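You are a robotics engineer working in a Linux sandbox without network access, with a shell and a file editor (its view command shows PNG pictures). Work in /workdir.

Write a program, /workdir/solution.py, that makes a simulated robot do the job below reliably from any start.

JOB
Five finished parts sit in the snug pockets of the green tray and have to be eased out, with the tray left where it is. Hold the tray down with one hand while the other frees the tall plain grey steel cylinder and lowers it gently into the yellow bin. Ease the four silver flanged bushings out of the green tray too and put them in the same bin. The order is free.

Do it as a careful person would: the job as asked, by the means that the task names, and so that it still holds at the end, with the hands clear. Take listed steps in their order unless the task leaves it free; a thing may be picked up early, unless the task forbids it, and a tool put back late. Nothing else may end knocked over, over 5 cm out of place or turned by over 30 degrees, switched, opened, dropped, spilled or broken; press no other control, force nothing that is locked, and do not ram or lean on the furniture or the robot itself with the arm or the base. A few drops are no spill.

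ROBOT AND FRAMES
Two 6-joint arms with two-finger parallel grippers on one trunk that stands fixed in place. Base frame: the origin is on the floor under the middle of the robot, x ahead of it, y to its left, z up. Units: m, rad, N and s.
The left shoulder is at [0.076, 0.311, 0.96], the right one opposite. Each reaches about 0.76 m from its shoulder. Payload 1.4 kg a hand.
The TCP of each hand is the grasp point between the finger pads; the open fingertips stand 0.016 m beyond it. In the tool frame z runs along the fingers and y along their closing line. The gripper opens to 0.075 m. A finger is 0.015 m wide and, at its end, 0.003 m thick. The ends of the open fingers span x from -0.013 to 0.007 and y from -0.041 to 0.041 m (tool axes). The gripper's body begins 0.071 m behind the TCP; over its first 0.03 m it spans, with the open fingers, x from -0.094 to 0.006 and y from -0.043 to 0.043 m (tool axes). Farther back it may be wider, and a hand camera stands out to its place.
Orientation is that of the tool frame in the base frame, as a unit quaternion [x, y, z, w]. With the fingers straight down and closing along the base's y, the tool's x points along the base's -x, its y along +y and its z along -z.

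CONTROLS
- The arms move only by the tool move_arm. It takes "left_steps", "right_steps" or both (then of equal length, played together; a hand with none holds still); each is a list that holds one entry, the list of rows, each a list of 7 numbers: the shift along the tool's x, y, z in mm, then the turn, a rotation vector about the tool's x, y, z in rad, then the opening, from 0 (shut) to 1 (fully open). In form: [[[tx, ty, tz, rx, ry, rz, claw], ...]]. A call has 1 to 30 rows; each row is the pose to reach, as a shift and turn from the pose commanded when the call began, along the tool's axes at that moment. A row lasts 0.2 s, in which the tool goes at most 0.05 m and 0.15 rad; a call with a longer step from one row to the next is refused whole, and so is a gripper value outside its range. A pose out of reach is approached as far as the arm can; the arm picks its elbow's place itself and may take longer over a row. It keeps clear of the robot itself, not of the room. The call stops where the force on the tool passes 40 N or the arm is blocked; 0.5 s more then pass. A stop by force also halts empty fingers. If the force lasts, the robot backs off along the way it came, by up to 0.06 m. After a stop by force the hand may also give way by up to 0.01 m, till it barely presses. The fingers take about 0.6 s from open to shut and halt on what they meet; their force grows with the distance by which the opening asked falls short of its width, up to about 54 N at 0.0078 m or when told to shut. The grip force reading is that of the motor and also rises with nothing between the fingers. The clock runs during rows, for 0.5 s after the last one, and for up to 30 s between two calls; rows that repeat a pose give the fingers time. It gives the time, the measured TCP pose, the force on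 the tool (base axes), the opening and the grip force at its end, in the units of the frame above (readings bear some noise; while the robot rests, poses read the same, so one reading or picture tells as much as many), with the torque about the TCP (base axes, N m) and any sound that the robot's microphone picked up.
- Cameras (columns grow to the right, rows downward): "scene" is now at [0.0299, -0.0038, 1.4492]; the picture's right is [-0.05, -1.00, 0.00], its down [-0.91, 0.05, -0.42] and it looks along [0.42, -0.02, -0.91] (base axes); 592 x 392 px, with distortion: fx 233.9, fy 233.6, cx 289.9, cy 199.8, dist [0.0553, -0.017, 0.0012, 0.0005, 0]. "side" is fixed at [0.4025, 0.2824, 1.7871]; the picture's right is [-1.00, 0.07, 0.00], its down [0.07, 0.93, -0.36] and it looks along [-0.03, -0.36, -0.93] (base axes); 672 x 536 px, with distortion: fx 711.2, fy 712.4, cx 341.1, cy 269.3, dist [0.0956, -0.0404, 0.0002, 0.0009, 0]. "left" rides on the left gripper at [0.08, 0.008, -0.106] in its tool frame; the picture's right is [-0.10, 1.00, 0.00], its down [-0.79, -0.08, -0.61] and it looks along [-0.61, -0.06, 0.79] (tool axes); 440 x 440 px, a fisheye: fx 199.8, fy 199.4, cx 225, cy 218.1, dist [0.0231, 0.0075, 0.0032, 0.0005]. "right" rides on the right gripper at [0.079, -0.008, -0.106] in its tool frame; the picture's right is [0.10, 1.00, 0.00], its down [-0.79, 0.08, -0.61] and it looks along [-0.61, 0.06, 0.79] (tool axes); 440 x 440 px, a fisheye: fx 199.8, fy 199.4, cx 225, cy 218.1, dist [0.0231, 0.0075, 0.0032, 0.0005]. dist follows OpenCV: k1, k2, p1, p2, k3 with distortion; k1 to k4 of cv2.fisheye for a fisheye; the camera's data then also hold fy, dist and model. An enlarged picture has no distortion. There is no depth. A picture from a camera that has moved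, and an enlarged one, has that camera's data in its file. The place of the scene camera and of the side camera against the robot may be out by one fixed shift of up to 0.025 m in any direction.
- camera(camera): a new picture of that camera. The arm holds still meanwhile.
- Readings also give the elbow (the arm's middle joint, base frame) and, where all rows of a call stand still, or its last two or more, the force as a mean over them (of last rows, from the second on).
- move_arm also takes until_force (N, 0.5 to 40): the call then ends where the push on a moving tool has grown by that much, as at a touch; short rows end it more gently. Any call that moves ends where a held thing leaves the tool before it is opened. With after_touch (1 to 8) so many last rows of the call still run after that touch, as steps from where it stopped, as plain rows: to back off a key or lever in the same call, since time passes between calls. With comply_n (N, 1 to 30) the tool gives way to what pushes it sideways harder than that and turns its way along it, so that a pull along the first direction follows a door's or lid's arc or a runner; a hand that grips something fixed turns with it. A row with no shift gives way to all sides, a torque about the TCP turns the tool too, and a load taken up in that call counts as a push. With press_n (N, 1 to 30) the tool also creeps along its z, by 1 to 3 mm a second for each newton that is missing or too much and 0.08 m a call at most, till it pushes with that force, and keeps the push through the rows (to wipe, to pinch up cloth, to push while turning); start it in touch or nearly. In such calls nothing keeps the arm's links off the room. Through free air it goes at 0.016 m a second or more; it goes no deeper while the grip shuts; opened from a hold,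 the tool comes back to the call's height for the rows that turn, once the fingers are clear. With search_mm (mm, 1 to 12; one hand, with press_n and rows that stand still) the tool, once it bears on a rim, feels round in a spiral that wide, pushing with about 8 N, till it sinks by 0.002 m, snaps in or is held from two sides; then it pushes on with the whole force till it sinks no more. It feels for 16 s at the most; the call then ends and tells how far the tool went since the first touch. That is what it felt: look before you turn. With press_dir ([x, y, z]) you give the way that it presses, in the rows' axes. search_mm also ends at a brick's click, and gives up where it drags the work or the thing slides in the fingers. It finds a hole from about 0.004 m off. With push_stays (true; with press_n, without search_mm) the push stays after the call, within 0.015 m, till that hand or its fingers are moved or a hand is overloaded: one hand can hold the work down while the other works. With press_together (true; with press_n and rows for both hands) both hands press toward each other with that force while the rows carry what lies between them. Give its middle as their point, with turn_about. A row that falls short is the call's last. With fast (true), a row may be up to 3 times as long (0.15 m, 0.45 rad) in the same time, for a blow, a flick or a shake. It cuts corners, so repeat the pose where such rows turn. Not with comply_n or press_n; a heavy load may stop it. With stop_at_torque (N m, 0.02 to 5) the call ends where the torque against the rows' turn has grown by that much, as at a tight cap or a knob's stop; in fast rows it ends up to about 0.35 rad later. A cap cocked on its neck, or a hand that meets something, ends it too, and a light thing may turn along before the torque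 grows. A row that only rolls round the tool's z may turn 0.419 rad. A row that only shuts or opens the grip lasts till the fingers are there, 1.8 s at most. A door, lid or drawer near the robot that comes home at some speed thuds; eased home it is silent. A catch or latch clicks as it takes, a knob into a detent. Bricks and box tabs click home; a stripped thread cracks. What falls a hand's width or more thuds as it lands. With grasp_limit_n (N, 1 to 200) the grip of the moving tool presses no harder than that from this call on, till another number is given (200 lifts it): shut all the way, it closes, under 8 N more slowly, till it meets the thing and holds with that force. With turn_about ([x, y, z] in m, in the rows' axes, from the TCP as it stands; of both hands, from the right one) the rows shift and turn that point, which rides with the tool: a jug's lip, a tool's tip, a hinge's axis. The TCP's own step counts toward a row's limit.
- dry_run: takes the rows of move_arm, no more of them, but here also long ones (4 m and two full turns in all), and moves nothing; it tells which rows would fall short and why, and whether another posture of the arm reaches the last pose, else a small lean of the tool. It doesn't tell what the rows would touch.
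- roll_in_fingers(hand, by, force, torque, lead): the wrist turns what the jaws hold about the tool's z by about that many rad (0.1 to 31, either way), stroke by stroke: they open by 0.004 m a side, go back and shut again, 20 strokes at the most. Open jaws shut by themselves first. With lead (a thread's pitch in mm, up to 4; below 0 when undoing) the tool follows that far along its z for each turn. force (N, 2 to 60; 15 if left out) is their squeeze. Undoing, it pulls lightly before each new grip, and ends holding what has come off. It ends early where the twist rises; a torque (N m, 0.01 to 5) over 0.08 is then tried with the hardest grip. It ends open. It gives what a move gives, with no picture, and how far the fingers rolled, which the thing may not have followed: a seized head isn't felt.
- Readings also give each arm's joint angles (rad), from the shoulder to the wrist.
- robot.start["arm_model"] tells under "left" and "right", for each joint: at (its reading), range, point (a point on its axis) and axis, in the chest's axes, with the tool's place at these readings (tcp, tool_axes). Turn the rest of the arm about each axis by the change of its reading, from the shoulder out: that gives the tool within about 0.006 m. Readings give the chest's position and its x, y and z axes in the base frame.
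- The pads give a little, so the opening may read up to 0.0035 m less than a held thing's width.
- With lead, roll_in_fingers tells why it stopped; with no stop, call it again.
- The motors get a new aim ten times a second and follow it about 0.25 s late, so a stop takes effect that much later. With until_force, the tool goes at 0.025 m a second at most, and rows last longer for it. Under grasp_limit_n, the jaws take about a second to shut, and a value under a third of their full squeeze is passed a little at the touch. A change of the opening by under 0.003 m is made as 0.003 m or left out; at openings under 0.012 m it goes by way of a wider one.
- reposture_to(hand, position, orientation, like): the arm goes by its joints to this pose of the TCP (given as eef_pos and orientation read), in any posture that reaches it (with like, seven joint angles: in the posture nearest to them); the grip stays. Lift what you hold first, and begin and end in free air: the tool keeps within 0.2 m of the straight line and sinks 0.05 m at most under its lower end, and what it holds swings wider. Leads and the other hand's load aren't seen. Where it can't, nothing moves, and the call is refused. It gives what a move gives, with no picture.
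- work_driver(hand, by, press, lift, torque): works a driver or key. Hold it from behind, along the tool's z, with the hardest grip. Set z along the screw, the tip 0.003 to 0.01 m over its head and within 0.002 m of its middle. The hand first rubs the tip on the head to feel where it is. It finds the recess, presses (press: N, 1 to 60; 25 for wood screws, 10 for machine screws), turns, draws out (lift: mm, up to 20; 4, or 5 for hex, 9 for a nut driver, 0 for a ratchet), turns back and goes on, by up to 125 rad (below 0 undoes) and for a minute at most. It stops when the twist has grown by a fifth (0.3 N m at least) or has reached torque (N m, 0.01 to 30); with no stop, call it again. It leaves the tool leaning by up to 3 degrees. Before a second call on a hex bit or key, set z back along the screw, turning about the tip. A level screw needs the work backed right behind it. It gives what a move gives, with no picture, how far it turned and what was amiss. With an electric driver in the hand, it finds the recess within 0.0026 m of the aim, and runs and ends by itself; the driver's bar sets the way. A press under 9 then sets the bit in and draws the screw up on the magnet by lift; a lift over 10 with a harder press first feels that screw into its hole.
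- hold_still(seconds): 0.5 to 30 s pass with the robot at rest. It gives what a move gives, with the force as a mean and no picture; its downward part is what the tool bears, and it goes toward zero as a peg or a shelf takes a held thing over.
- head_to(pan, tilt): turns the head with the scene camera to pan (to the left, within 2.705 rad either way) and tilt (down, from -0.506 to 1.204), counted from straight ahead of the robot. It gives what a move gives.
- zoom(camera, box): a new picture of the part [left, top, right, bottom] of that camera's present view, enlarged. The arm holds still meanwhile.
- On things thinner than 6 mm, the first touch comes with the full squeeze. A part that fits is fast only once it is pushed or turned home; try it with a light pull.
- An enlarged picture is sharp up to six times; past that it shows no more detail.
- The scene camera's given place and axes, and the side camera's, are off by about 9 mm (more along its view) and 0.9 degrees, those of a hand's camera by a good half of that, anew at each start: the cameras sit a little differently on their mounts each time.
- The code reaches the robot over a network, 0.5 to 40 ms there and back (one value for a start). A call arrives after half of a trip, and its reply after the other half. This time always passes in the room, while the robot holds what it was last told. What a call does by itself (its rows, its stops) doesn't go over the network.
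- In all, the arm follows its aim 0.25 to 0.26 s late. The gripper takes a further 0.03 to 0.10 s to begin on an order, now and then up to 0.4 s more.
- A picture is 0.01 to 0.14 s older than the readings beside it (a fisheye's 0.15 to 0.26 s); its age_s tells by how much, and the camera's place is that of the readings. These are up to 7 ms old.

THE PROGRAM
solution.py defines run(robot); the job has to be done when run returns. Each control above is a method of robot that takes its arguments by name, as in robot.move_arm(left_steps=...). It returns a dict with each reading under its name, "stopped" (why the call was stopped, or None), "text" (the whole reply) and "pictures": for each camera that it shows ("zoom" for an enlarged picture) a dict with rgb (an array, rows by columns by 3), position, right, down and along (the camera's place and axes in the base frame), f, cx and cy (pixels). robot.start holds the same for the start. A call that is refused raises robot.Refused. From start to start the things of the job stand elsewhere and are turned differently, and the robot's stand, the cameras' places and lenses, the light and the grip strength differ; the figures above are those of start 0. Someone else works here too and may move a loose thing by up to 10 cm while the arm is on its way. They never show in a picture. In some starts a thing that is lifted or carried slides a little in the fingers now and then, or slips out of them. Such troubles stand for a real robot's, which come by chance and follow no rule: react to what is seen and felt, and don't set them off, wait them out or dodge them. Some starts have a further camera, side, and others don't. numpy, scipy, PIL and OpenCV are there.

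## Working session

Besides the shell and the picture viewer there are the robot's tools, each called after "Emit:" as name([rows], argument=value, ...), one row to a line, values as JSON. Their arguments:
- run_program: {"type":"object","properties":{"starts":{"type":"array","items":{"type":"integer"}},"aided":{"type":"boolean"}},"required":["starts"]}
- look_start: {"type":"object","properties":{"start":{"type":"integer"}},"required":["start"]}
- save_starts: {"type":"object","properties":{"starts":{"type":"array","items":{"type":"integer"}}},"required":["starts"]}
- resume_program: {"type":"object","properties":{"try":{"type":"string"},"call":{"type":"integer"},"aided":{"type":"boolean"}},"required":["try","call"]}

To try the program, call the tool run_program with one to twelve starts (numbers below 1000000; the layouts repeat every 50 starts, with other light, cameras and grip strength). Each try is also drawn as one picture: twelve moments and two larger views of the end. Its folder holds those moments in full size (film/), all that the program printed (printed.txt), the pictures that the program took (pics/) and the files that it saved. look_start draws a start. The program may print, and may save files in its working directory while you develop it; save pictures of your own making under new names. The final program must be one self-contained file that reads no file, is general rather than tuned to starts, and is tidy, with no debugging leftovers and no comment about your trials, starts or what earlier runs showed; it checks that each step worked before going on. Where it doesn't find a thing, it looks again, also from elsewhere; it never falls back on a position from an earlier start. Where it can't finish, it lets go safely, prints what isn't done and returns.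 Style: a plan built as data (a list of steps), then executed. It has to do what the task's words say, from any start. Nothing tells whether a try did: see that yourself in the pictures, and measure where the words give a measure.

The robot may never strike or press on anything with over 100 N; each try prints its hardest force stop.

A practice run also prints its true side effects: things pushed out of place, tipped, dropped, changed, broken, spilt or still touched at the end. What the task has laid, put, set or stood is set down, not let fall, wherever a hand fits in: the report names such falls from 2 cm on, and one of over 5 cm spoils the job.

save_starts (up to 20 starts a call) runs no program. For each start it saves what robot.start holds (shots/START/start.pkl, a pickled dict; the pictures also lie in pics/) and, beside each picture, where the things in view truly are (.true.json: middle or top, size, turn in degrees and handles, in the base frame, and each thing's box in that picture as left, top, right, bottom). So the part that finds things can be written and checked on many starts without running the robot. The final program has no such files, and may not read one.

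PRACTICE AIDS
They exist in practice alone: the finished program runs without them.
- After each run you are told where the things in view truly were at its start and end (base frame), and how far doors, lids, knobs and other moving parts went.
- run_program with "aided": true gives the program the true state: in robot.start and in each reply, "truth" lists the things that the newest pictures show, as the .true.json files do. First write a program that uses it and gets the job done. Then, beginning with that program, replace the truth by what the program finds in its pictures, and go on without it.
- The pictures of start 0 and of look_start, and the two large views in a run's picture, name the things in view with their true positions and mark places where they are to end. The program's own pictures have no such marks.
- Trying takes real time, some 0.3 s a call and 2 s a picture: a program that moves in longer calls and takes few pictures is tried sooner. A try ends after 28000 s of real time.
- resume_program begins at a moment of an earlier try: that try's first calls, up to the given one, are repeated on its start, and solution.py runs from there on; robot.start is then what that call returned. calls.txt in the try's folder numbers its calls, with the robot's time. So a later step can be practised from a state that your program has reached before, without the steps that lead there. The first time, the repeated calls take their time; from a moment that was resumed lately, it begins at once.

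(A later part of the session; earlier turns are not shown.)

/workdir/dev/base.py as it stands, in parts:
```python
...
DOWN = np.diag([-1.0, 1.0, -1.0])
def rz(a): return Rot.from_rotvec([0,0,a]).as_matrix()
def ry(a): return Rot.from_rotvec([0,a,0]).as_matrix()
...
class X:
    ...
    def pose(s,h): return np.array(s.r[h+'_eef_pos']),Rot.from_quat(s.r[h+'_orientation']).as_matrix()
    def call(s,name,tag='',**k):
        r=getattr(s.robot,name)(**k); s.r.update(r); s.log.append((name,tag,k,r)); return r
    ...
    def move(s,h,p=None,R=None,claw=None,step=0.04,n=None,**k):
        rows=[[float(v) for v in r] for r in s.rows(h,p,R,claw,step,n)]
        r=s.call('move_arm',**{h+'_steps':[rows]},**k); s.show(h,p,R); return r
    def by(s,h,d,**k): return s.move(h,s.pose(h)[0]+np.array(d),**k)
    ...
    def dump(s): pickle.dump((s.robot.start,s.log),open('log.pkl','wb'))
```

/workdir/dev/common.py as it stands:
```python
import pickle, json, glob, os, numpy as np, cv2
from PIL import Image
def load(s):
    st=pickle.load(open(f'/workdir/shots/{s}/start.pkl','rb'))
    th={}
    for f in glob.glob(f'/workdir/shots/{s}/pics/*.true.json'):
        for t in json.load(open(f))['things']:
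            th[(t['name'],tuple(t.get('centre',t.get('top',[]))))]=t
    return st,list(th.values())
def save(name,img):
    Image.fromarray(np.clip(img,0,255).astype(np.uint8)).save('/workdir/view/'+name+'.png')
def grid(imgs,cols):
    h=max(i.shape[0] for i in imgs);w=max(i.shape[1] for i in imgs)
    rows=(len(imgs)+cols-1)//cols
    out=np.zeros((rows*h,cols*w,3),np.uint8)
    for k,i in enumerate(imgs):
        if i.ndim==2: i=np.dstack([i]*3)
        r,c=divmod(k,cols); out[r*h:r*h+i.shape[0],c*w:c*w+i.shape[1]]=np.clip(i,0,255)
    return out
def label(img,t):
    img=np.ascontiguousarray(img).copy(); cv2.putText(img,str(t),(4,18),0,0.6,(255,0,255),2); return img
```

View /workdir/view/a.png

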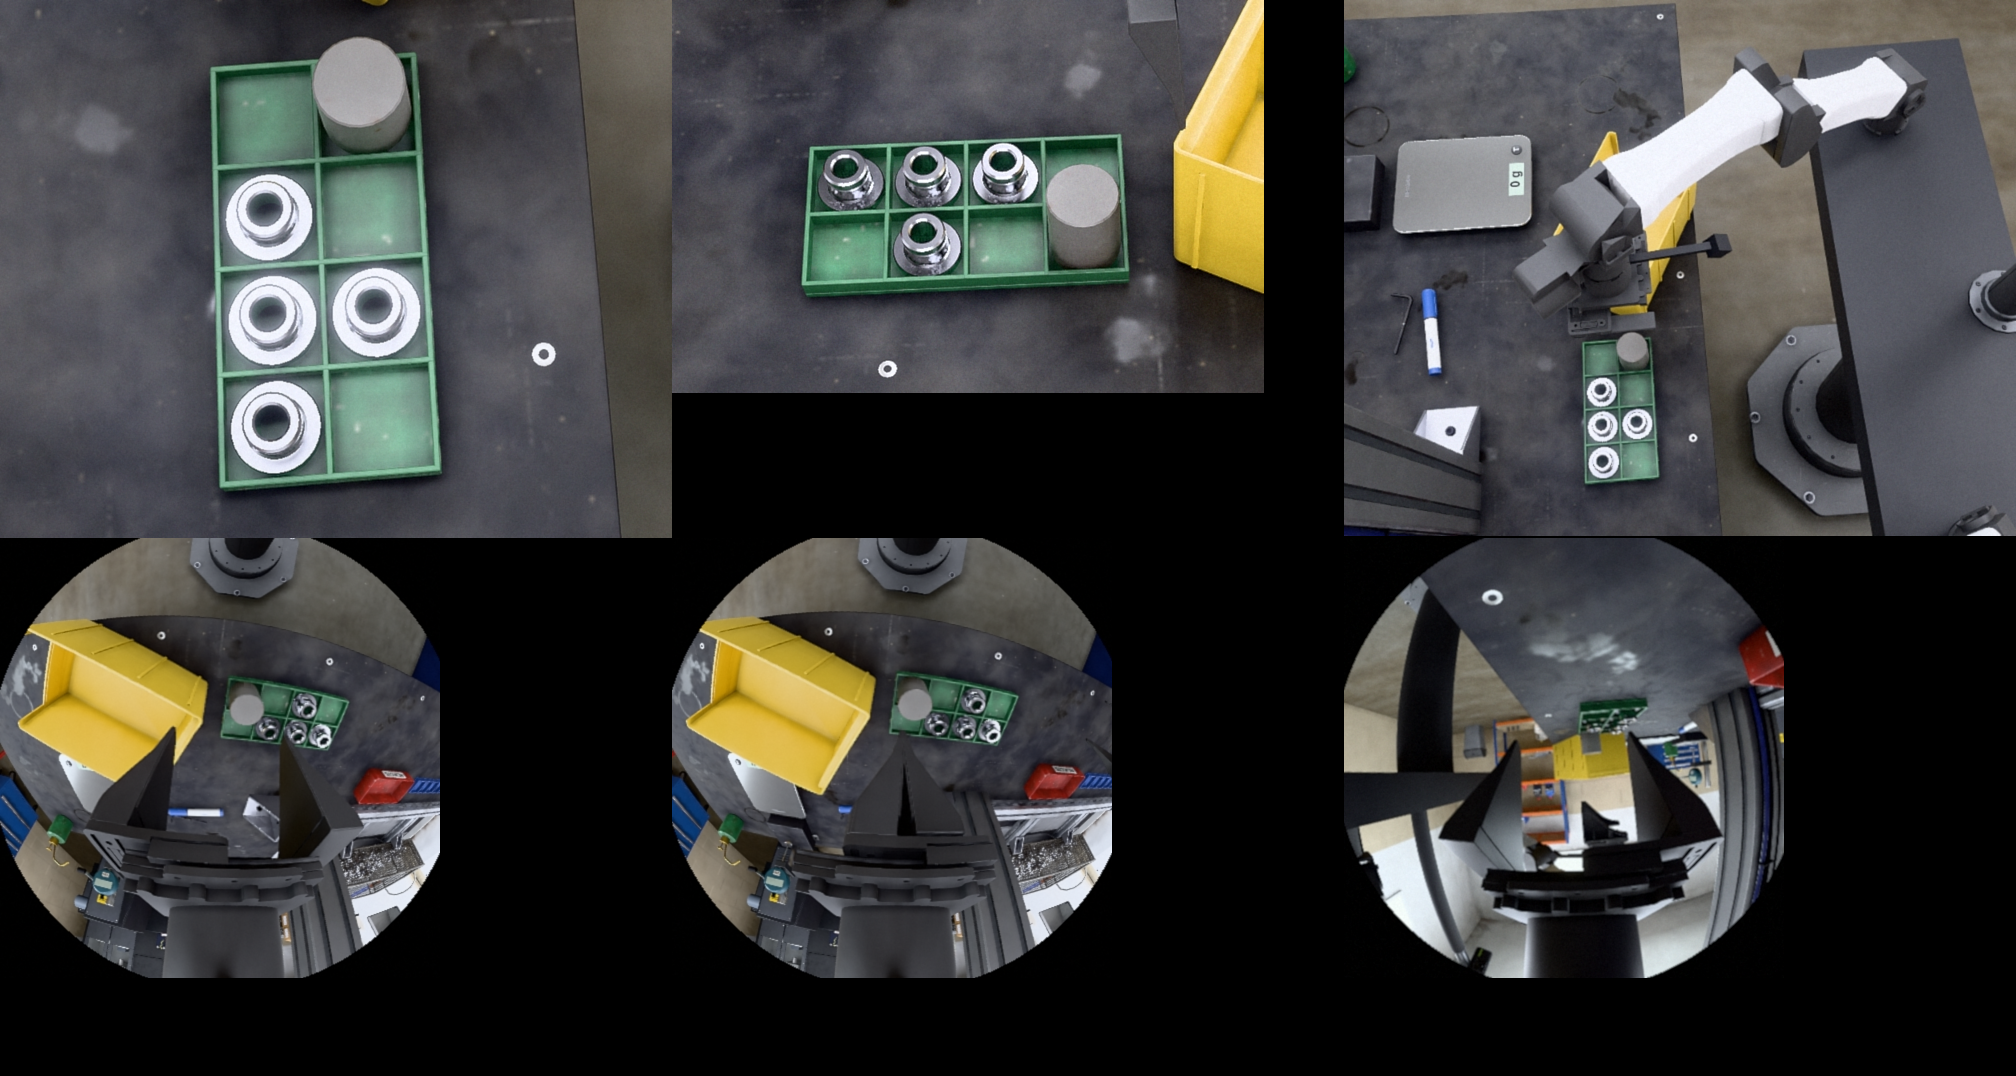

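```bash
cd /workdir/dev; cat > kin.py <<'E'
import numpy as np
from scipy.spatial.transform import Rotation as Rot
def unit(v):
    v=np.asarray(v,float); return v/np.maximum(np.linalg.norm(v,axis=-1,keepdims=True),1e-12)
def fk(m,q,chest=np.array([0,0,0.96])):
    R=np.eye(3);t=np.zeros(3);pts=[];axs=[]
    for at,p,a,qi in zip(m['at'],m['point'],m['axis'],q):
        p=np.array(p);a=unit(a)
        pts.append(R@p+t+chest);axs.append(R@a)
        Q=Rot.from_rotvec(a*(qi-at)).as_matrix()
        t=t+R@(p-Q@p);R=R@Q
    return R@np.array(m['tcp'])+t+chest,R@np.array(m['tool_axes']).T,np.array(pts),np.array(axs)
E
python3 -c "
from common import *
from kin import *
np.set_printoptions(precision=4,suppress=True)
st,log=pickle.load(open('../runs/004_start0/log.pkl','rb'))
for h in('left','right'):
  m=st['arm_model'][h]
  for n,tag,k,r in log:
    if n=='move_arm':
        p,R,_,_=fk(m,r[h+'_joint angles']); print(p-r[h+'_eef_pos'],(Rot.from_matrix(R)*Rot.from_quat(r[h+'_orientation']).inv()).as_rotvec())
for s in (0,7):
 for h in('left','right'):
  m=load(s)[0]['arm_model'][h]
  for x in fk(m,[0,0,0,np.pi/2,np.pi/2,np.pi/2,0]): print(np.round(x,4).tolist())
"
```

```text
[-0.0001 -0.0002  0.0002] [ 0.0006 -0.0023  0.    ]
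[-0.0001 -0.0002  0.0002] [ 0.0006 -0.0023 -0.001 ]
[-0.0001 -0.0001  0.0002] [ 0.0006 -0.0023  0.    ]
[-0.0002 -0.0002  0.0007] [ 0.0009  0.0003 -0.0006]
[-0.0002 -0.0003  0.0007] [ 0.0009  0.0003 -0.0006]
[-0.0001  0.0003 -0.0002] [-0.0002 -0.0014  0.    ]
[-0.0001 -0.0006 -0.    ] [-0.001   0.0004 -0.0001]
[-0.0003 -0.0003 -0.0003] [-0.0015 -0.0002  0.0009]
[-0.0001 -0.0001  0.0001] [-0.0012  0.0005  0.0009]
[ 0.0001 -0.0003  0.0005] [-0.0004 -0.0008 -0.002 ]
[0.281, 0.3, 1.0437]
[[-1.0, -0.0, -0.0002], [-0.0, 1.0, 0.0], [0.0001, 0.0, -1.0]]
[[0.06, 0.3, 0.9191], [0.0801, 0.3, 0.96], [0.0801, 0.3, 0.96], [0.08, 0.3, 1.224], [0.325, 0.3, 1.2839], [0.3645, 0.3, 1.21], [0.3249, 0.3, 1.1746]]
[[0.0, 0.0, -1.0], [0.0001, 1.0, 0.0], [0.0, 0.0, 0.0], [0.0001, 1.0, 0.0], [0.0001, 1.0, 0.0], [1.0, -0.0, -0.0002], [0.0002, -0.0, 1.0]]
[0.281, -0.3, 1.0436]
[[-1.0, -0.0001, -0.0001], [-0.0001, 1.0, 0.0], [0.0001, 0.0, -1.0]]
[[0.06, -0.3, 0.9191], [0.08, -0.3, 0.96], [0.08, -0.3, 0.96], [0.08, -0.2999, 1.224], [0.325, -0.2999, 1.284], [0.3645, -0.3, 1.21], [0.325, -0.3, 1.1747]]
[[0.0, 0.0, 1.0], [0.0, 1.0, 0.0], [0.0, 0.0, 0.0], [0.0, 1.0, 0.0], [0.0, 1.0, 0.0], [-1.0, 0.0, 0.0001], [-0.0001, 0.0, -1.0]]
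[0.281, 0.3, 1.0437]
[[-1.0, 0.0, -0.0], [0.0, 1.0, 0.0001], [0.0001, 0.0, -1.0]]
[[0.06, 0.3, 0.9191], [0.08, 0.2999, 0.96], [0.08, 0.2999, 0.96], [0.08, 0.3, 1.224], [0.325, 0.3, 1.284], [0.3645, 0.3, 1.2101], [0.325, 0.2999, 1.1747]]
[[0.0, 0.0, -1.0], [0.0, 1.0, 0.0], [0.0, 0.0, 0.0], [0.0, 1.0, 0.0], [0.0, 1.0, 0.0], [1.0, 0.0, -0.0001], [0.0, -0.0001, 1.0]]
[0.281, -0.3001, 1.0436]
[[-1.0, -0.0001, -0.0001], [-0.0001, 1.0, -0.0], [0.0001, -0.0001, -1.0]]
[[0.06, -0.3, 0.9191], [0.08, -0.2999, 0.96], [0.08, -0.2999, 0.96], [0.08, -0.3, 1.224], [0.3251, -0.3, 1.284], [0.3645, -0.3, 1.21], [0.325, -0.3, 1.1747]]
[[0.0, 0.0, 1.0], [-0.0, 1.0, 0.0], [0.0, 0.0, 0.0], [-0.0, 1.0, 0.0], [-0.0, 1.0, 0.0], [-1.0, -0.0, 0.0002], [-0.0001, -0.0, -1.0]]
```

```bash
cd /workdir/dev; cat >> kin.py <<'E'
BASE={'left':np.array([0.06,0.3,0.96]),'right':np.array([0.06,-0.3,0.96])}
L1=0.264;L2=np.hypot(0.245,0.06);BEND=np.arctan2(0.06,0.245)
def ik(h,p,R):
    """angles in a common sign convention: q1 (ccw), q2, q4, q5, q6 (0 = in plane), q7 (0 = camera inward)"""
    x,y,z=R.T
    W=p-0.044*x-0.1663*z-BASE[h]
    q1=np.arctan2(W[1],W[0]); e=np.array([np.cos(q1),np.sin(q1),0]); n=np.array([-e[1],e[0],0])
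    q6=np.arcsin(np.clip(z@n,-1,1)); out=np.arctan2(z@e,-z[2])
    r=W@e-0.074*np.sin(out)-0.02; hh=W[2]+0.074*np.cos(out)
    d=np.hypot(r,hh); c=np.clip((d*d-L1*L1-L2*L2)/(2*L1*L2),-1,1); el=np.arccos(c)
    q2=np.arctan2(r,hh)-np.arctan2(L2*np.sin(el),L1+L2*np.cos(el))
    q4=el+BEND; q5=np.pi-q2-q4-out
    a6=e*np.cos(out)+np.array([0,0,1])*np.sin(out)
    q7=np.arctan2(y@a6,-x@a6)
    return np.array([q1,q2,q4,q5,q6,q7]),d
E
python3 -c "
from common import *
from kin import *
np.set_printoptions(precision=3,suppress=True)
st,log=pickle.load(open('../runs/004_start0/log.pkl','rb'))
r=log[11][3]
for h in('left','right'):
    print(ik(h,np.array(r[h+'_eef_pos']),Rot.from_quat(r[h+'_orientation']).as_matrix()),r[h+'_joint angles'])
cam=np.array([0.03,0,1.449]);p=np.array([0.42,0.0,1.08])
z=unit([0.6,0.8,0]);v=unit(cam-(p-0.1*z)); z=unit(z-v*(z@v)); print(z)
for a in (0,90,-90,110):
    x=Rot.from_rotvec(z*np.radians(a)).apply(-v); R=np.array([x,np.cross(z,x),z]).T
    print(a,ik('right',p,R))
"
cd ..; cat dev/base.py dev/kin.py - > solution.py <<'E'
def run(robot):
    x=X(robot)
    p0,R0=x.pose('right')
    for r in (0.50,0.505,0.51,0.513,0.515,0.517,0.52,0.53):
        p=np.array([0.06+0.02+r-0.044,-0.3,0.96-0.2403])
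        d=R0.T@(p-p0)*1000; w=Rot.from_matrix(R0.T@DOWN).as_rotvec()
        print(r,ik('right',p,DOWN),robot.dry_run(right_steps=[[[float(v) for v in [*d,*w,1]]]])['text'])
    x.call('head_to',pan=-0.25,tilt=0.75)
    cam=np.array([0.03,0,1.449]);p=np.array([0.42,0.0,1.12])
    z=unit([0.6,0.8,0]);v=unit(cam-(p-0.1*z)); z=unit(z-v*(z@v))
    for a,c in ((0,1),(0,0.35),(0,0),(90,0),(45,0),(-45,1),(-90,1)):
        xx=Rot.from_rotvec(z*np.radians(a)).apply(-v); R=np.array([xx,np.cross(z,xx),z]).T
        x.move('right',p,R,claw=c); x.move('right',p,R,claw=c,n=3)
        x.call('zoom',camera='scene',box=[170,110,440,290])
    x.move('right',[0.25,-0.12,1.0],DOWN); x.move('right',[0.25,-0.12,1.0],DOWN)
    for a in (0,1.2):
        x.move('right',[0.4,-0.15,0.95],rz(a)@ry(-0.5)@DOWN)
        x.call('zoom',camera='scene',box=[200,80,560,320])
        x.call('camera',camera='side')
        x.call('camera',camera='left')
    x.dump()
E
```

```text
(array([ 0.359,  0.733,  1.671,  1.107, -0.813,  2.048]), np.float64(0.38972901408250277)) [-0.358, 0.731, 0.0, 1.672, 1.107, 0.759, -2.047]
(array([0.608, 0.978, 0.625, 1.462, 0.001, 0.608]), np.float64(0.5067146554117046)) [0.607, 0.977, 0.0, 0.625, 1.463, 1.571, 0.609]
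[0.44  0.874 0.204]
0 (array([ 0.56 ,  0.073,  2.437, -1.179,  0.532, -0.597]), np.float64(0.23516383429078344))
90 (array([ 0.405,  0.218,  2.294, -1.207,  0.682,  1.021]), np.float64(0.2673313359939062))
-90 (array([ 0.592,  0.317,  2.481, -1.462,  0.501, -2.177]), np.float64(0.22489698056918112))
110 (array([ 0.392,  0.278,  2.282, -1.258,  0.694,  1.374]), np.float64(0.26987236897045547))
```

Emit:
run_program(starts=[0], aided=true)

```text
start 0: the program ran to its end; ended at 36 s after 40 calls; force stops 0; side effects: none; picture: runs/005_start0/film.png
truly, at the start (base frame, m): pocket tray middle [0.485, 0.08, 0.723], turned -90.0 degrees; steel blank middle [0.46, 0.004, 0.749], turned -90.0 degrees; parts bin middle [0.461, -0.185, 0.777], turned -27.0 degrees; flanged bushing middle [0.46, 0.105, 0.732], turned -90.0 degrees; flanged bushing middle [0.51, 0.105, 0.732], turned -90.0 degrees; flanged bushing middle [0.51, 0.055, 0.732], turned -90.0 degrees; flanged bushing middle [0.51, 0.156, 0.732], turned -90.0 degrees
truly, at the end (base frame, m): pocket tray middle [0.485, 0.08, 0.723], turned -90.0 degrees; steel blank middle [0.46, 0.004, 0.749], turned -90.0 degrees; parts bin middle [0.461, -0.185, 0.777], turned -27.0 degrees; flanged bushing middle [0.46, 0.105, 0.732], turned -90.0 degrees; flanged bushing middle [0.51, 0.105, 0.732], turned -90.0 degrees; flanged bushing middle [0.51, 0.055, 0.732], turned -90.0 degrees; flanged bushing middle [0.51, 0.156, 0.732], turned -90.0 degrees; bench scale tare button middle [0.639, -0.365, 0.734], slid to -0.0 (shut 0.0, open 0.002); bench scale middle [0.725, -0.31, 0.724], turned -90.0 degrees; marker pen middle [0.765, -0.06, 0.724], turned -82.0 degrees
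truly, parts that move: bench scale tare button slides from 0 (shut) to 2 (open) mm: -0 at the start, -0 to -0 on the way, -0 at the end
.03] gap 0.075 0.1 stop None
5 right t 8.4 p [4.2040e-01 3.0000e-04 1.1205e+00] err [0.4 0.3 0.5] [-0.  -0.2 -0. ] F [-2.5, -1.4, 1.2] M [0.01, 0.02, -0.02] gap 0.0265 0.0 stop None
6 right t 9.5 p [4.2040e-01 2.0000e-04 1.1206e+00] err [0.4 0.2 0.6] [-0.  -0.2 -0. ] F [-1.3, -0.4, -0.6] M [-0.02, -0.01, -0.03] gap 0.0265 0.1 stop None
8 right t 10.8 p [4.2050e-01 1.0000e-04 1.1205e+00] err [0.5 0.1 0.5] [-0.  -0.2 -0. ] F [-1.5, 0.0, 1.2] M [-0.05, 0.01, -0.06] gap 0.0 36.8 stop None
9 right t 11.9 p [4.2040e-01 2.0000e-04 1.1205e+00] err [0.4 0.2 0.5] [ 0.1  0.1 -0. ] F [-0.8, -0.1, 0.2] M [0.02, -0.04, -0.02] gap 0.0 36.6 stop None
11 right t 15.1 p [ 4.1850e-01 -6.0000e-04  1.1173e+00] err [-1.5 -0.6 -2.7] [-0.6  0.6  0. ] F [-4.0, -2.0, 0.4] M [-0.02, 0.03, -0.05] gap 0.0 36.9 stop None
12 right t 16.2 p [4.1940e-01 6.0000e-04 1.1207e+00] err [-0.6  0.6  0.7] [ 0.1 -0.2  0.1] F [-3.0, -0.8, 3.1] M [-0.13, 0.06, 0.01] gap 0.0 36.7 stop None
14 right t 18.2 p [ 4.2430e-01 -8.0000e-04  1.1189e+00] err [ 4.3 -0.8 -1.1] [ 0.4  0.3 -0.1] F [3.2, 1.2, 0.9] M [0.01, 0.06, 0.03] gap 0.0 37.0 stop None
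15 right t 19.4 p [4.2090e-01 4.0000e-04 1.1226e+00] err [0.9 0.4 2.6] [ 0.1 -0.5  0.2] F [4.3, 1.1, -0.6] M [0.06, -0.03, 0.02] gap 0.0 36.8 stop None
17 right t 22.5 p [ 4.1750e-01 -6.0000e-04  1.1237e+00] err [-2.5 -0.6  3.7] [ 0.1 -0.1 -0.2] F [1.6, -0.6, 1.2] M [0.0, 0.06, 0.08] gap 0.075 0.0 stop None
18 right t 23.7 p [4.1980e-01 1.0000e-04 1.1191e+00] err [-0.2  0.1 -0.9] [-0.1  0.1 -0.2] F [0.1, -1.1, 1.9] M [-0.04, 0.11, 0.05] gap 0.075 0.0 stop None
20 right t 25.5 p [4.1980e-01 6.0000e-04 1.1176e+00] err [-0.2  0.6 -2.4] [4.2 9.  2.2] F [-5.2, -1.8, 1.8] M [-0.03, 0.16, -0.05] gap 0.075 0.0 stop None
21 right t 26.2 p [4.2010e-01 1.0000e-04 1.1175e+00] err [ 0.1  0.1 -2.5] [4.2 9.  2. ] F [-2.2, 0.2, 1.3] M [0.01, 0.07, -0.08] gap 0.075 0.0 stop None
23 right t 27.0 p [ 0.4183 -0.0041  1.118 ] err [168.3 115.9 118. ] [  65.9  116.7 -106.4] F [-0.8, -0.4, 2.5] M [-0.03, 0.11, -0.03] gap 0.075 0.0 stop None
24 right t 27.9 p [ 0.415  -0.0085  1.1161] err [165.  111.5 116.1] [  63.7  115.5 -102.6] F [0.0, 1.9, -1.1] M [0.09, 0.01, -0.02] gap 0.075 0.1 stop None
25 right t 33.4 p [ 0.3982 -0.153   0.9472] err [-1.8 -3.  -2.8] [-0.6 -0.4  0.4] F [-5.7, -1.9, -3.3] M [-0.02, -0.09, 0.01] gap 0.075 0.1 stop None
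29 right t 36.0 p [ 0.4001 -0.1483  0.9501] err [0.1 1.7 0.1] [ 0.   0.3 -0.8] F [-5.0, -1.1, -1.5] M [-0.01, -0.02, -0.04] gap 0.075 0.0 stop None
```

```bash
cd /workdir/dev; head -8 ../runs/005_start0/printed.txt; python3 -c "
from common import *
st,log=pickle.load(open('../runs/005_start0/log.pkl','rb'))
ims=[r['pictures']['zoom']['rgb'] for n,t,k,r in log if n=='zoom']
save('a',grid([255*(i/255.)**0.7 for i in ims],3))
"
```

```text
0.5 (array([0.        , 1.32509062, 0.74329151, 1.07321053, 0.        ,
       0.        ]), np.float64(0.5)) every row is in reach
0.505 (array([0.        , 1.36651939, 0.65839332, 1.11667994, 0.        ,
       0.        ]), np.float64(0.5049999999999999)) every row is in reach
0.51 (array([0.        , 1.41869183, 0.55153065, 1.17137017, 0.        ,
       0.        ]), np.float64(0.51)) every row is in reach
0.513 (array([0.        , 1.46123694, 0.46441971, 1.215936  , 0.        ,
       0.        ]), np.float64(0.5129999999999999)) every row is in reach
```

View /workdir/view/a.png

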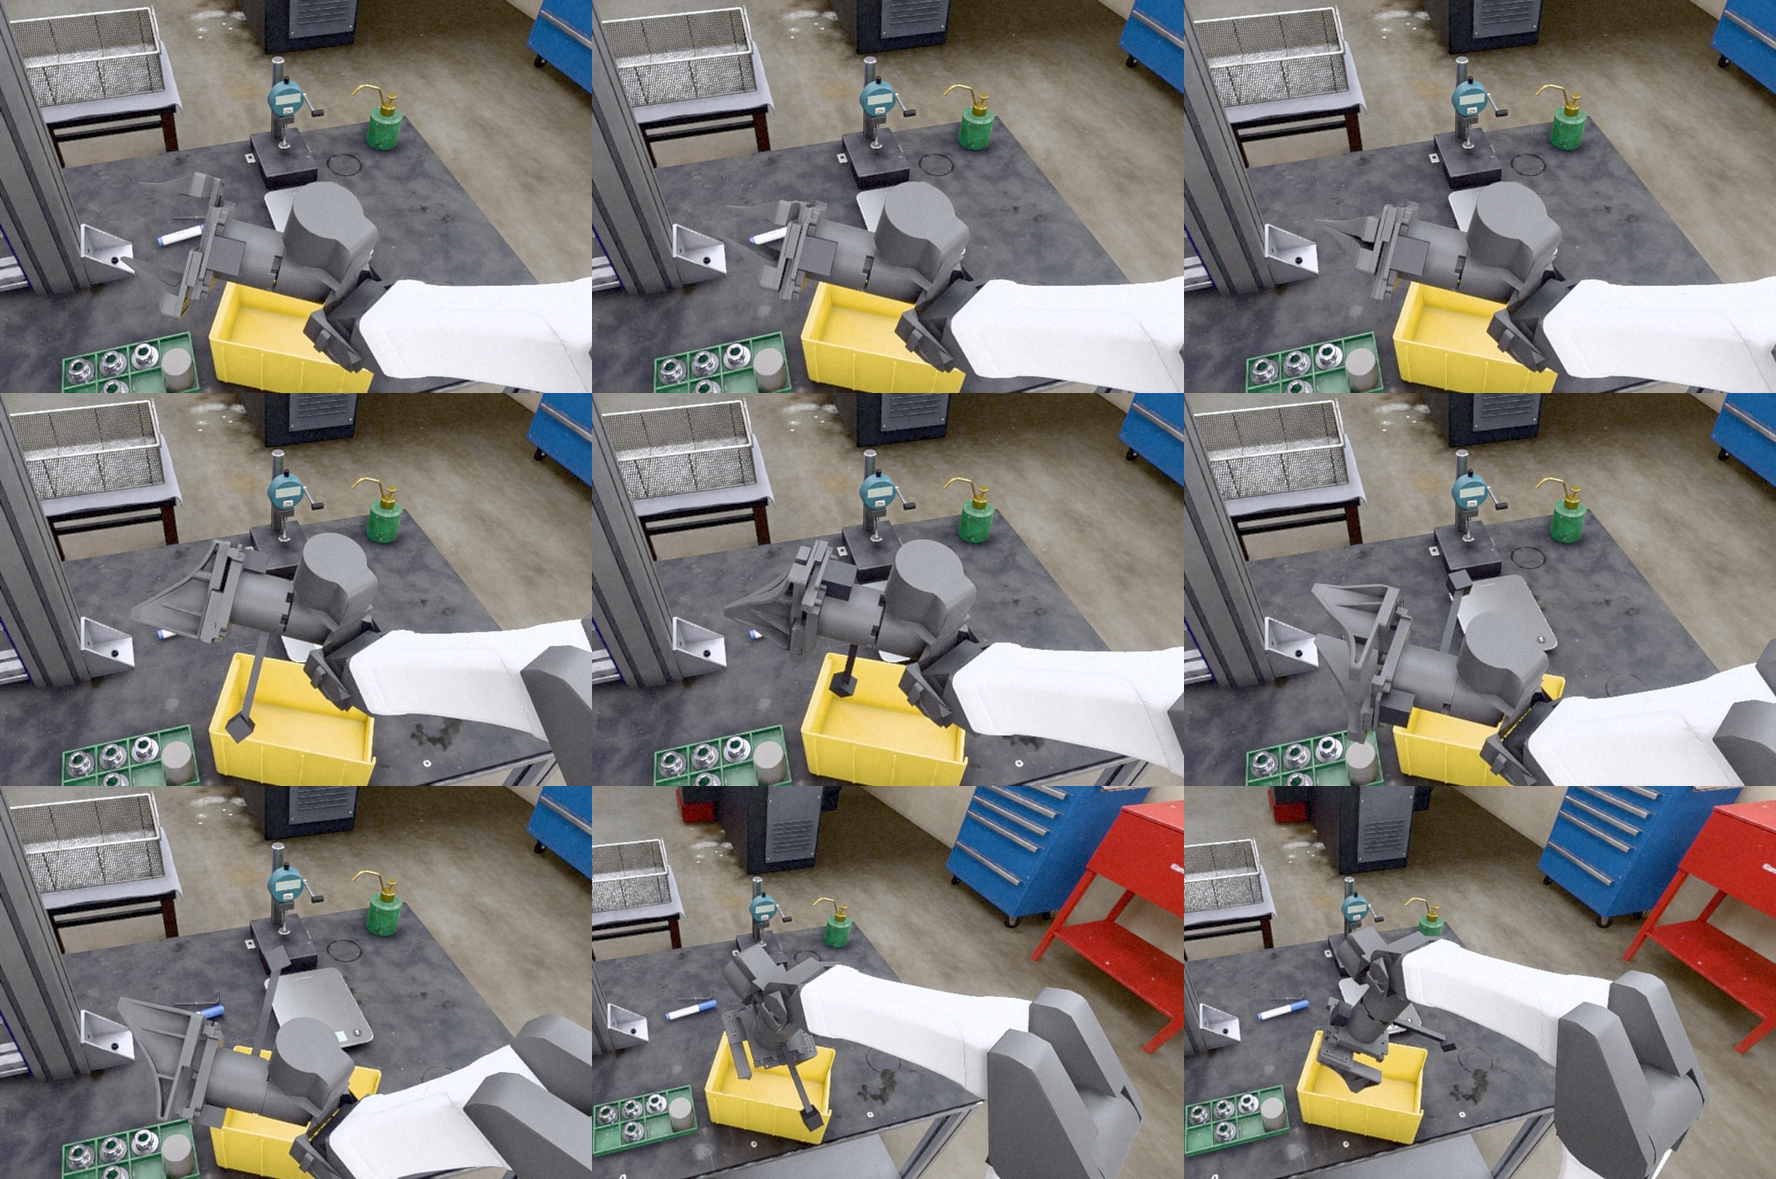

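```bash
cd /workdir/dev; sed -n 9,16p ../runs/005_start0/printed.txt | grep -o "np.float.*"; cat >> common.py <<'E'
from scipy.spatial.transform import Rotation as Rot
def camR(c): return np.array([c['right'],c['down'],c['along']]).T
def proj(c,P):
    X=(np.atleast_2d(P)-c['position'])@camR(c)
    x,y=X[:,0]/X[:,2],X[:,1]/X[:,2]
    if c.get('model')=='fisheye':
        r=np.hypot(X[:,0],X[:,1]);th=np.arctan2(r,X[:,2]);k=c['dist'];t2=th*th
        s=th*(1+t2*(k[0]+t2*(k[1]+t2*(k[2]+t2*k[3]))))/np.maximum(r,1e-9);x,y=X[:,0]*s,X[:,1]*s
    elif c.get('model')=='radial':
        k1,k2,p1,p2,k3=c['dist'];r2=x*x+y*y;g=1+r2*(k1+r2*(k2+r2*k3))
        x,y=x*g+2*p1*x*y+p2*(r2+2*x*x),y*g+p1*(r2+2*y*y)+2*p2*x*y
    return np.c_[c['f']*x+c['cx'],c.get('fy',c['f'])*y+c['cy']]
def pose(r,h): return np.array(r[h+'_eef_pos']),Rot.from_quat(r[h+'_orientation']).as_matrix()
E
cat > g.py <<'E'
from common import *
st,log=pickle.load(open('../runs/005_start0/log.pkl','rb'))
Z=[]
for n,t,k,r in log:
    if n=='move_arm': last=r
    if n=='zoom': Z.append((r['pictures']['zoom'],pose(last,'right')))
out=[]
for i,ax,tip in ((0,1,(127,219)),(2,1,(125,220)),(3,0,(132,219))):
    c,(p,R)=Z[i]
    S=2.4
    a,z=np.meshgrid(np.arange(-120*S,120*S)/S/1000,np.arange(-300*S,30*S)/S/1000)
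    L=np.zeros(a.shape+(3,));L[...,ax]=a;L[...,2]=z
    if ax==1: L[...,0]=-0.02
    off=np.array(tip)-proj(c,p+R@[0,0,0.016])[0]
    uv=(proj(c,L.reshape(-1,3)@R.T+p)+off).reshape(a.shape+(2,)).astype(np.float32)
    im=cv2.remap(c['rgb'],uv[...,0],uv[...,1],cv2.INTER_CUBIC)
    im=np.clip((im.astype(float)-15)*2.2,0,255).astype(np.uint8)
    for v in range(-120,121,20):
        for w in range(-300,30,20): cv2.circle(im,(int((v+120)*S),int((w+300)*S)),1,(255,0,0),-1)
        cv2.putText(im,str(v),(int((v+120)*S)-10,785),0,0.4,(0,255,255))
    for w in range(-300,30,20): cv2.putText(im,str(w),(0,int((w+300)*S)+4),0,0.4,(0,255,255))
    out.append(im)
save('a',grid(out,3))
E
python3 g.py
```

```text
np.float64(0.5149999999999999)) every row is in reach
np.float64(0.5169999999999999)) every row is in reach
np.float64(0.52)) right hand would fall short: row 1 (row 1: the arm can't take that pose from this posture; short by 0.005 m and 0.0 rad; no clear posture reaches the last pose from here; it does with the tool turned by [0.192, -0.192, 0.0] rad about the base axes)
np.float64(0.53)) right hand would fall short: row 1 (row 1: the arm can't take that pose from this posture; short by 0.02 m and 0.0 rad; no clear posture reaches the last pose from here; it does with the tool turned by [0.192, -0.192, 0.0] rad about the base axes)
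```

View /workdir/view/a.png

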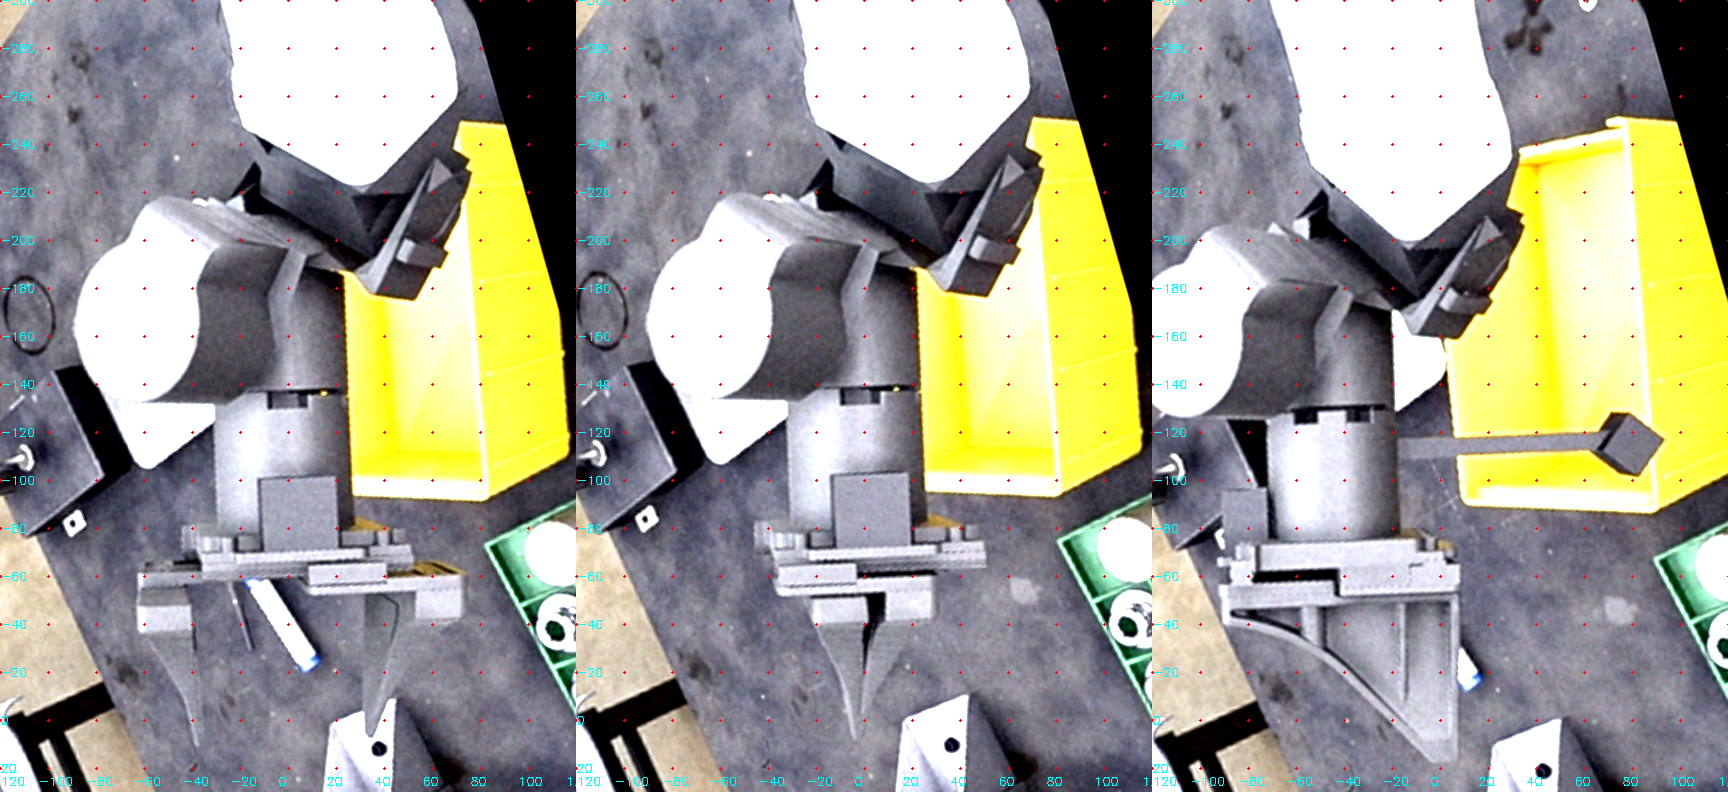

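```bash
cd /workdir; cat dev/base.py dev/kin.py - > solution.py <<'E'
def lean(h,p,dpsi=0.0,extra=0):
    d=np.array(p)-BASE[h]; psi=np.arctan2(d[1],d[0])+dpsi
    for th in np.radians(np.arange(0,70,3)):
        R=rz(psi)@ry(-th-extra)@DOWN
        if ik(h,np.array(p),rz(psi)@ry(-th)@DOWN)[1]<0.5: break
    return R
def run(robot):
    x=X(robot); x.show=lambda *a:None
    T={t['name']:t for t in robot.start['truth'] if t['name']!='pocket tray' or t['size'][1]>0.1}
    c=np.array(T['pocket tray']['centre']); b=np.array(T['parts bin']['centre'])
    x.by('right',[0,0,max(0,1.0-x.pose('right')[0][2])])
    x.move('right',[0.17,-0.5,1.0],rz(-0.9)@DOWN); x.move('left',[0.17,0.5,1.0],rz(0.9)@DOWN)
    x.call('head_to',pan=-0.1,tilt=1.0)
    x.call('camera',camera='scene')
    x.call('zoom',camera='scene',box=[160,110,440,295])
    for h,s in(('left',1),('right',-1)):
        for (dx,dy,z,dpsi,claw) in ((0,0,0.93,0,1),(0,-0.03*s,0.86,0.3,0),(0.025,0.025,0.82,0,0.5),(-0.025,0.075*s,0.82,-0.4,0),(-0.025,-0.075,0.82,0,1))+(((0.025,0.025,0.78,0.5,0.5),(-0.025,0.075,0.775,0,0)) if s==1 else ()):
            p=[c[0]+dx,c[1]+dy,z]
            x.move(h,p,lean(h,p,dpsi),claw=claw); x.move(h,n=2)
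            x.call('camera',camera=h)
        x.by(h,[-0.03,0.03*s,0.14])
        if s==-1:
            for z,dpsi in((0.95,0),(0.89,0.6)):
                p=[b[0],b[1],z]; x.move(h,p,lean(h,p,dpsi)); x.call('camera',camera=h)
            x.by(h,[0,0,0.08])
        x.move(h,[0.17,0.5*s,1.0],rz(0.9*s)@DOWN)
    x.dump()
E
```

```text
(no output)
```

Emit:
run_program(starts=[1,3,5,14], aided=true)

```text
start 1: the program ran to its end; ended at 51 s after 51 calls; force stops 0; side effects: none; picture: runs/006_start1/film.png
truly, at the start (base frame, m): pocket tray middle [0.427, 0.08, 0.723], turned -90.0 degrees; steel blank middle [0.402, 0.004, 0.749], turned -90.0 degrees; parts bin middle [0.396, -0.267, 0.777], turned 73.0 degrees; flanged bushing middle [0.402, 0.105, 0.732], turned -90.0 degrees; flanged bushing middle [0.452, 0.105, 0.732], turned -90.0 degrees; flanged bushing middle [0.452, 0.055, 0.732], turned -90.0 degrees; flanged bushing middle [0.452, 0.156, 0.732], turned -90.0 degrees; reject tray middle [0.564, 0.42, 0.735], turned -90.0 degrees
truly, at the end (base frame, m): pocket tray middle [0.427, 0.08, 0.723], turned -90.0 degrees; steel blank middle [0.402, 0.004, 0.749], turned -90.0 degrees; parts bin middle [0.396, -0.267, 0.777], turned 73.0 degrees; flanged bushing middle [0.402, 0.105, 0.732], turned -90.0 degrees; flanged bushing middle [0.452, 0.105, 0.732], turned -90.0 degrees; flanged bushing middle [0.452, 0.055, 0.732], turned -90.0 degrees; flanged bushing middle [0.452, 0.156, 0.732], turned -90.0 degrees
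truly, parts that move: bench scale tare button slides from 0 (shut) to 2 (open) mm: -0 at the start, -0 to -0 on the way, -0 at the end; gauge lifting lever turns from 0 (shut) to 60 (open) degrees: 0 at the start, 0 to 0 on the way, 0 at the end

start 3: the program ran to its end; ended at 53 s after 51 calls; force stops 0; side effects: none; picture: runs/006_start3/film.png
truly, at the start (base frame, m): pocket tray middle [0.531, 0.03, 0.723], turned -90.0 degrees; steel blank middle [0.506, -0.046, 0.749], turned -90.0 degrees; parts bin middle [0.514, -0.375, 0.777], turned 92.0 degrees; flanged bushing middle [0.506, 0.055, 0.732], turned -90.0 degrees; flanged bushing middle [0.556, 0.055, 0.732], turned -90.0 degrees; flanged bushing middle [0.556, 0.005, 0.732], turned -90.0 degrees; flanged bushing middle [0.556, 0.106, 0.732], turned -90.0 degrees
truly, at the end (base frame, m): pocket tray middle [0.531, 0.03, 0.723], turned -90.0 degrees; steel blank middle [0.506, -0.046, 0.749], turned -90.0 degrees; parts bin middle [0.514, -0.375, 0.777], turned 92.0 degrees; flanged bushing middle [0.506, 0.055, 0.732], turned -90.0 degrees; flanged bushing middle [0.556, 0.055, 0.732], turned -90.0 degrees; flanged bushing middle [0.556, 0.005, 0.732], turned -90.0 degrees; flanged bushing middle [0.556, 0.106, 0.732], turned -90.0 degrees
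truly, parts that move: bench scale tare button slides from 0 (shut) to 2 (open) mm: -0 at the start, -0 to -0 on the way, -0 at the end; gauge lifting lever turns from 0 (shut) to 60 (open) degrees: 0 at the start, 0 to 0 on the way, 0 at the end; gauge power button slides from 0 (shut) to 3 (open) mm: -0 at the start, -0 to -0 on the way, -0 at the end

start 5: the program ran to its end; ended at 52 s after 51 calls; force stops 0; side effects: none; picture: runs/006_start5/film.png
truly, at the start (base frame, m): pocket tray middle [0.477, 0.13, 0.723], turned -90.0 degrees; steel blank middle [0.452, 0.054, 0.749], turned -90.0 degrees; parts bin middle [0.464, -0.166, 0.777], turned -72.0 degrees; flanged bushing middle [0.452, 0.155, 0.732], turned -90.0 degrees; flanged bushing middle [0.502, 0.155, 0.732], turned -90.0 degrees; flanged bushing middle [0.502, 0.105, 0.732], turned -90.0 degrees; flanged bushing middle [0.502, 0.206, 0.732], turned -90.0 degrees
truly, at the end (base frame, m): pocket tray middle [0.477, 0.13, 0.723], turned -90.0 degrees; steel blank middle [0.452, 0.054, 0.749], turned -90.0 degrees; parts bin middle [0.464, -0.166, 0.777], turned -72.0 degrees; flanged bushing middle [0.452, 0.155, 0.732], turned -90.0 degrees; flanged bushing middle [0.502, 0.155, 0.732], turned -90.0 degrees; flanged bushing middle [0.502, 0.105, 0.732], turned -90.0 degrees; flanged bushing middle [0.502, 0.206, 0.732], turned -90.0 degrees
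truly, parts that move: bench scale tare button slides from 0 (shut) to 2 (open) mm: -0 at the start, -0 to -0 on the way, -0 at the end; gauge lifting lever turns from 0 (shut) to 60 (open) degrees: 0 at the start, 0 to 0 on the way, 0 at the end

start 14: the program ran to its end; ended at 51 s after 51 calls; force stops 0; side effects: none; picture: runs/006_start14/film.png
truly, at the start (base frame, m): pocket tray middle [0.52, 0.122, 0.723], turned -90.0 degrees; steel blank middle [0.495, 0.046, 0.749], turned -90.0 degrees; parts bin middle [0.494, -0.321, 0.777], turned 173.0 degrees; flanged bushing middle [0.495, 0.147, 0.732], turned -90.0 degrees; flanged bushing middle [0.545, 0.147, 0.732], turned -90.0 degrees; flanged bushing middle [0.545, 0.097, 0.732], turned -90.0 degrees; flanged bushing middle [0.545, 0.198, 0.732], turned -90.0 degrees
truly, at the end (base frame, m): pocket tray middle [0.52, 0.122, 0.723], turned -90.0 degrees; steel blank middle [0.495, 0.046, 0.749], turned -90.0 degrees; parts bin middle [0.494, -0.321, 0.777], turned 173.0 degrees; flanged bushing middle [0.495, 0.147, 0.732], turned -90.0 degrees; flanged bushing middle [0.545, 0.147, 0.732], turned -90.0 degrees; flanged bushing middle [0.545, 0.097, 0.732], turned -90.0 degrees; flanged bushing middle [0.545, 0.198, 0.732], turned -90.0 degrees
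truly, parts that move: bench scale tare button slides from 0 (shut) to 2 (open) mm: -0 at the start, -0 to -0 on the way, -0 at the end; gauge lifting lever turns from 0 (shut) to 60 (open) degrees: 0 at the start, 0 to 0 on the way, 0 at the end; gauge power button slides from 0 (shut) to 3 (open) mm: -0 at the start, -0 to -0 on the way, -0 at the end; gauge plunger slides from 0 (shut) to 21 (open) mm: -0 at the start, -0 to -0 on the way, -0 at the end
```

```bash
cd /workdir/dev; cat >> common.py <<'E'
def rz(a): return Rot.from_rotvec([0,0,a]).as_matrix()
def shots_of(run):
    st,log=pickle.load(open(f'/workdir/runs/{run}/log.pkl','rb'))
    last=dict(st);out=[]
    for n,t,k,r in log:
        last.update(r)
        if n in('zoom','camera'): out.append((k['camera'],n,list(r['pictures'].values())[0],dict(last)))
    return st,out
def thing(th,name):
    return [t for t in th if t['name']==name and (name!='pocket tray' or t['size'][1]>0.1)][0]
def poly(im,c,P,col,S=1,closed=False):
    P=np.array(P,float)
    if closed: P=np.vstack([P,P[:1]])
    Q=np.vstack([np.linspace(a,b,10) for a,b in zip(P[:-1],P[1:])])
    cv2.polylines(im,[np.int32(((proj(c,Q)+0.5)*S-0.5)*16)],False,col,1,cv2.LINE_AA,4)
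E
cat > g.py <<'E'
from common import *
st,sh=shots_of('006_start1');t=thing(st['truth'],'pocket tray')
out=[]
for cam,n,c,r in sh:
    if cam=='scene':continue
    im=c['rgb'].copy()
    poly(im,c,np.array([[-1,-1,1],[1,-1,1],[1,1,1],[-1,1,1]])*np.array(t['size'])/2@rz(np.radians(t['yaw'])).T+t['centre'],(255,0,0),closed=True)
    out.append(im)
save('a',grid(out[:3]+out[4:10]+out[11:],4))
E
python3 g.py
```

```text
(no output)
```

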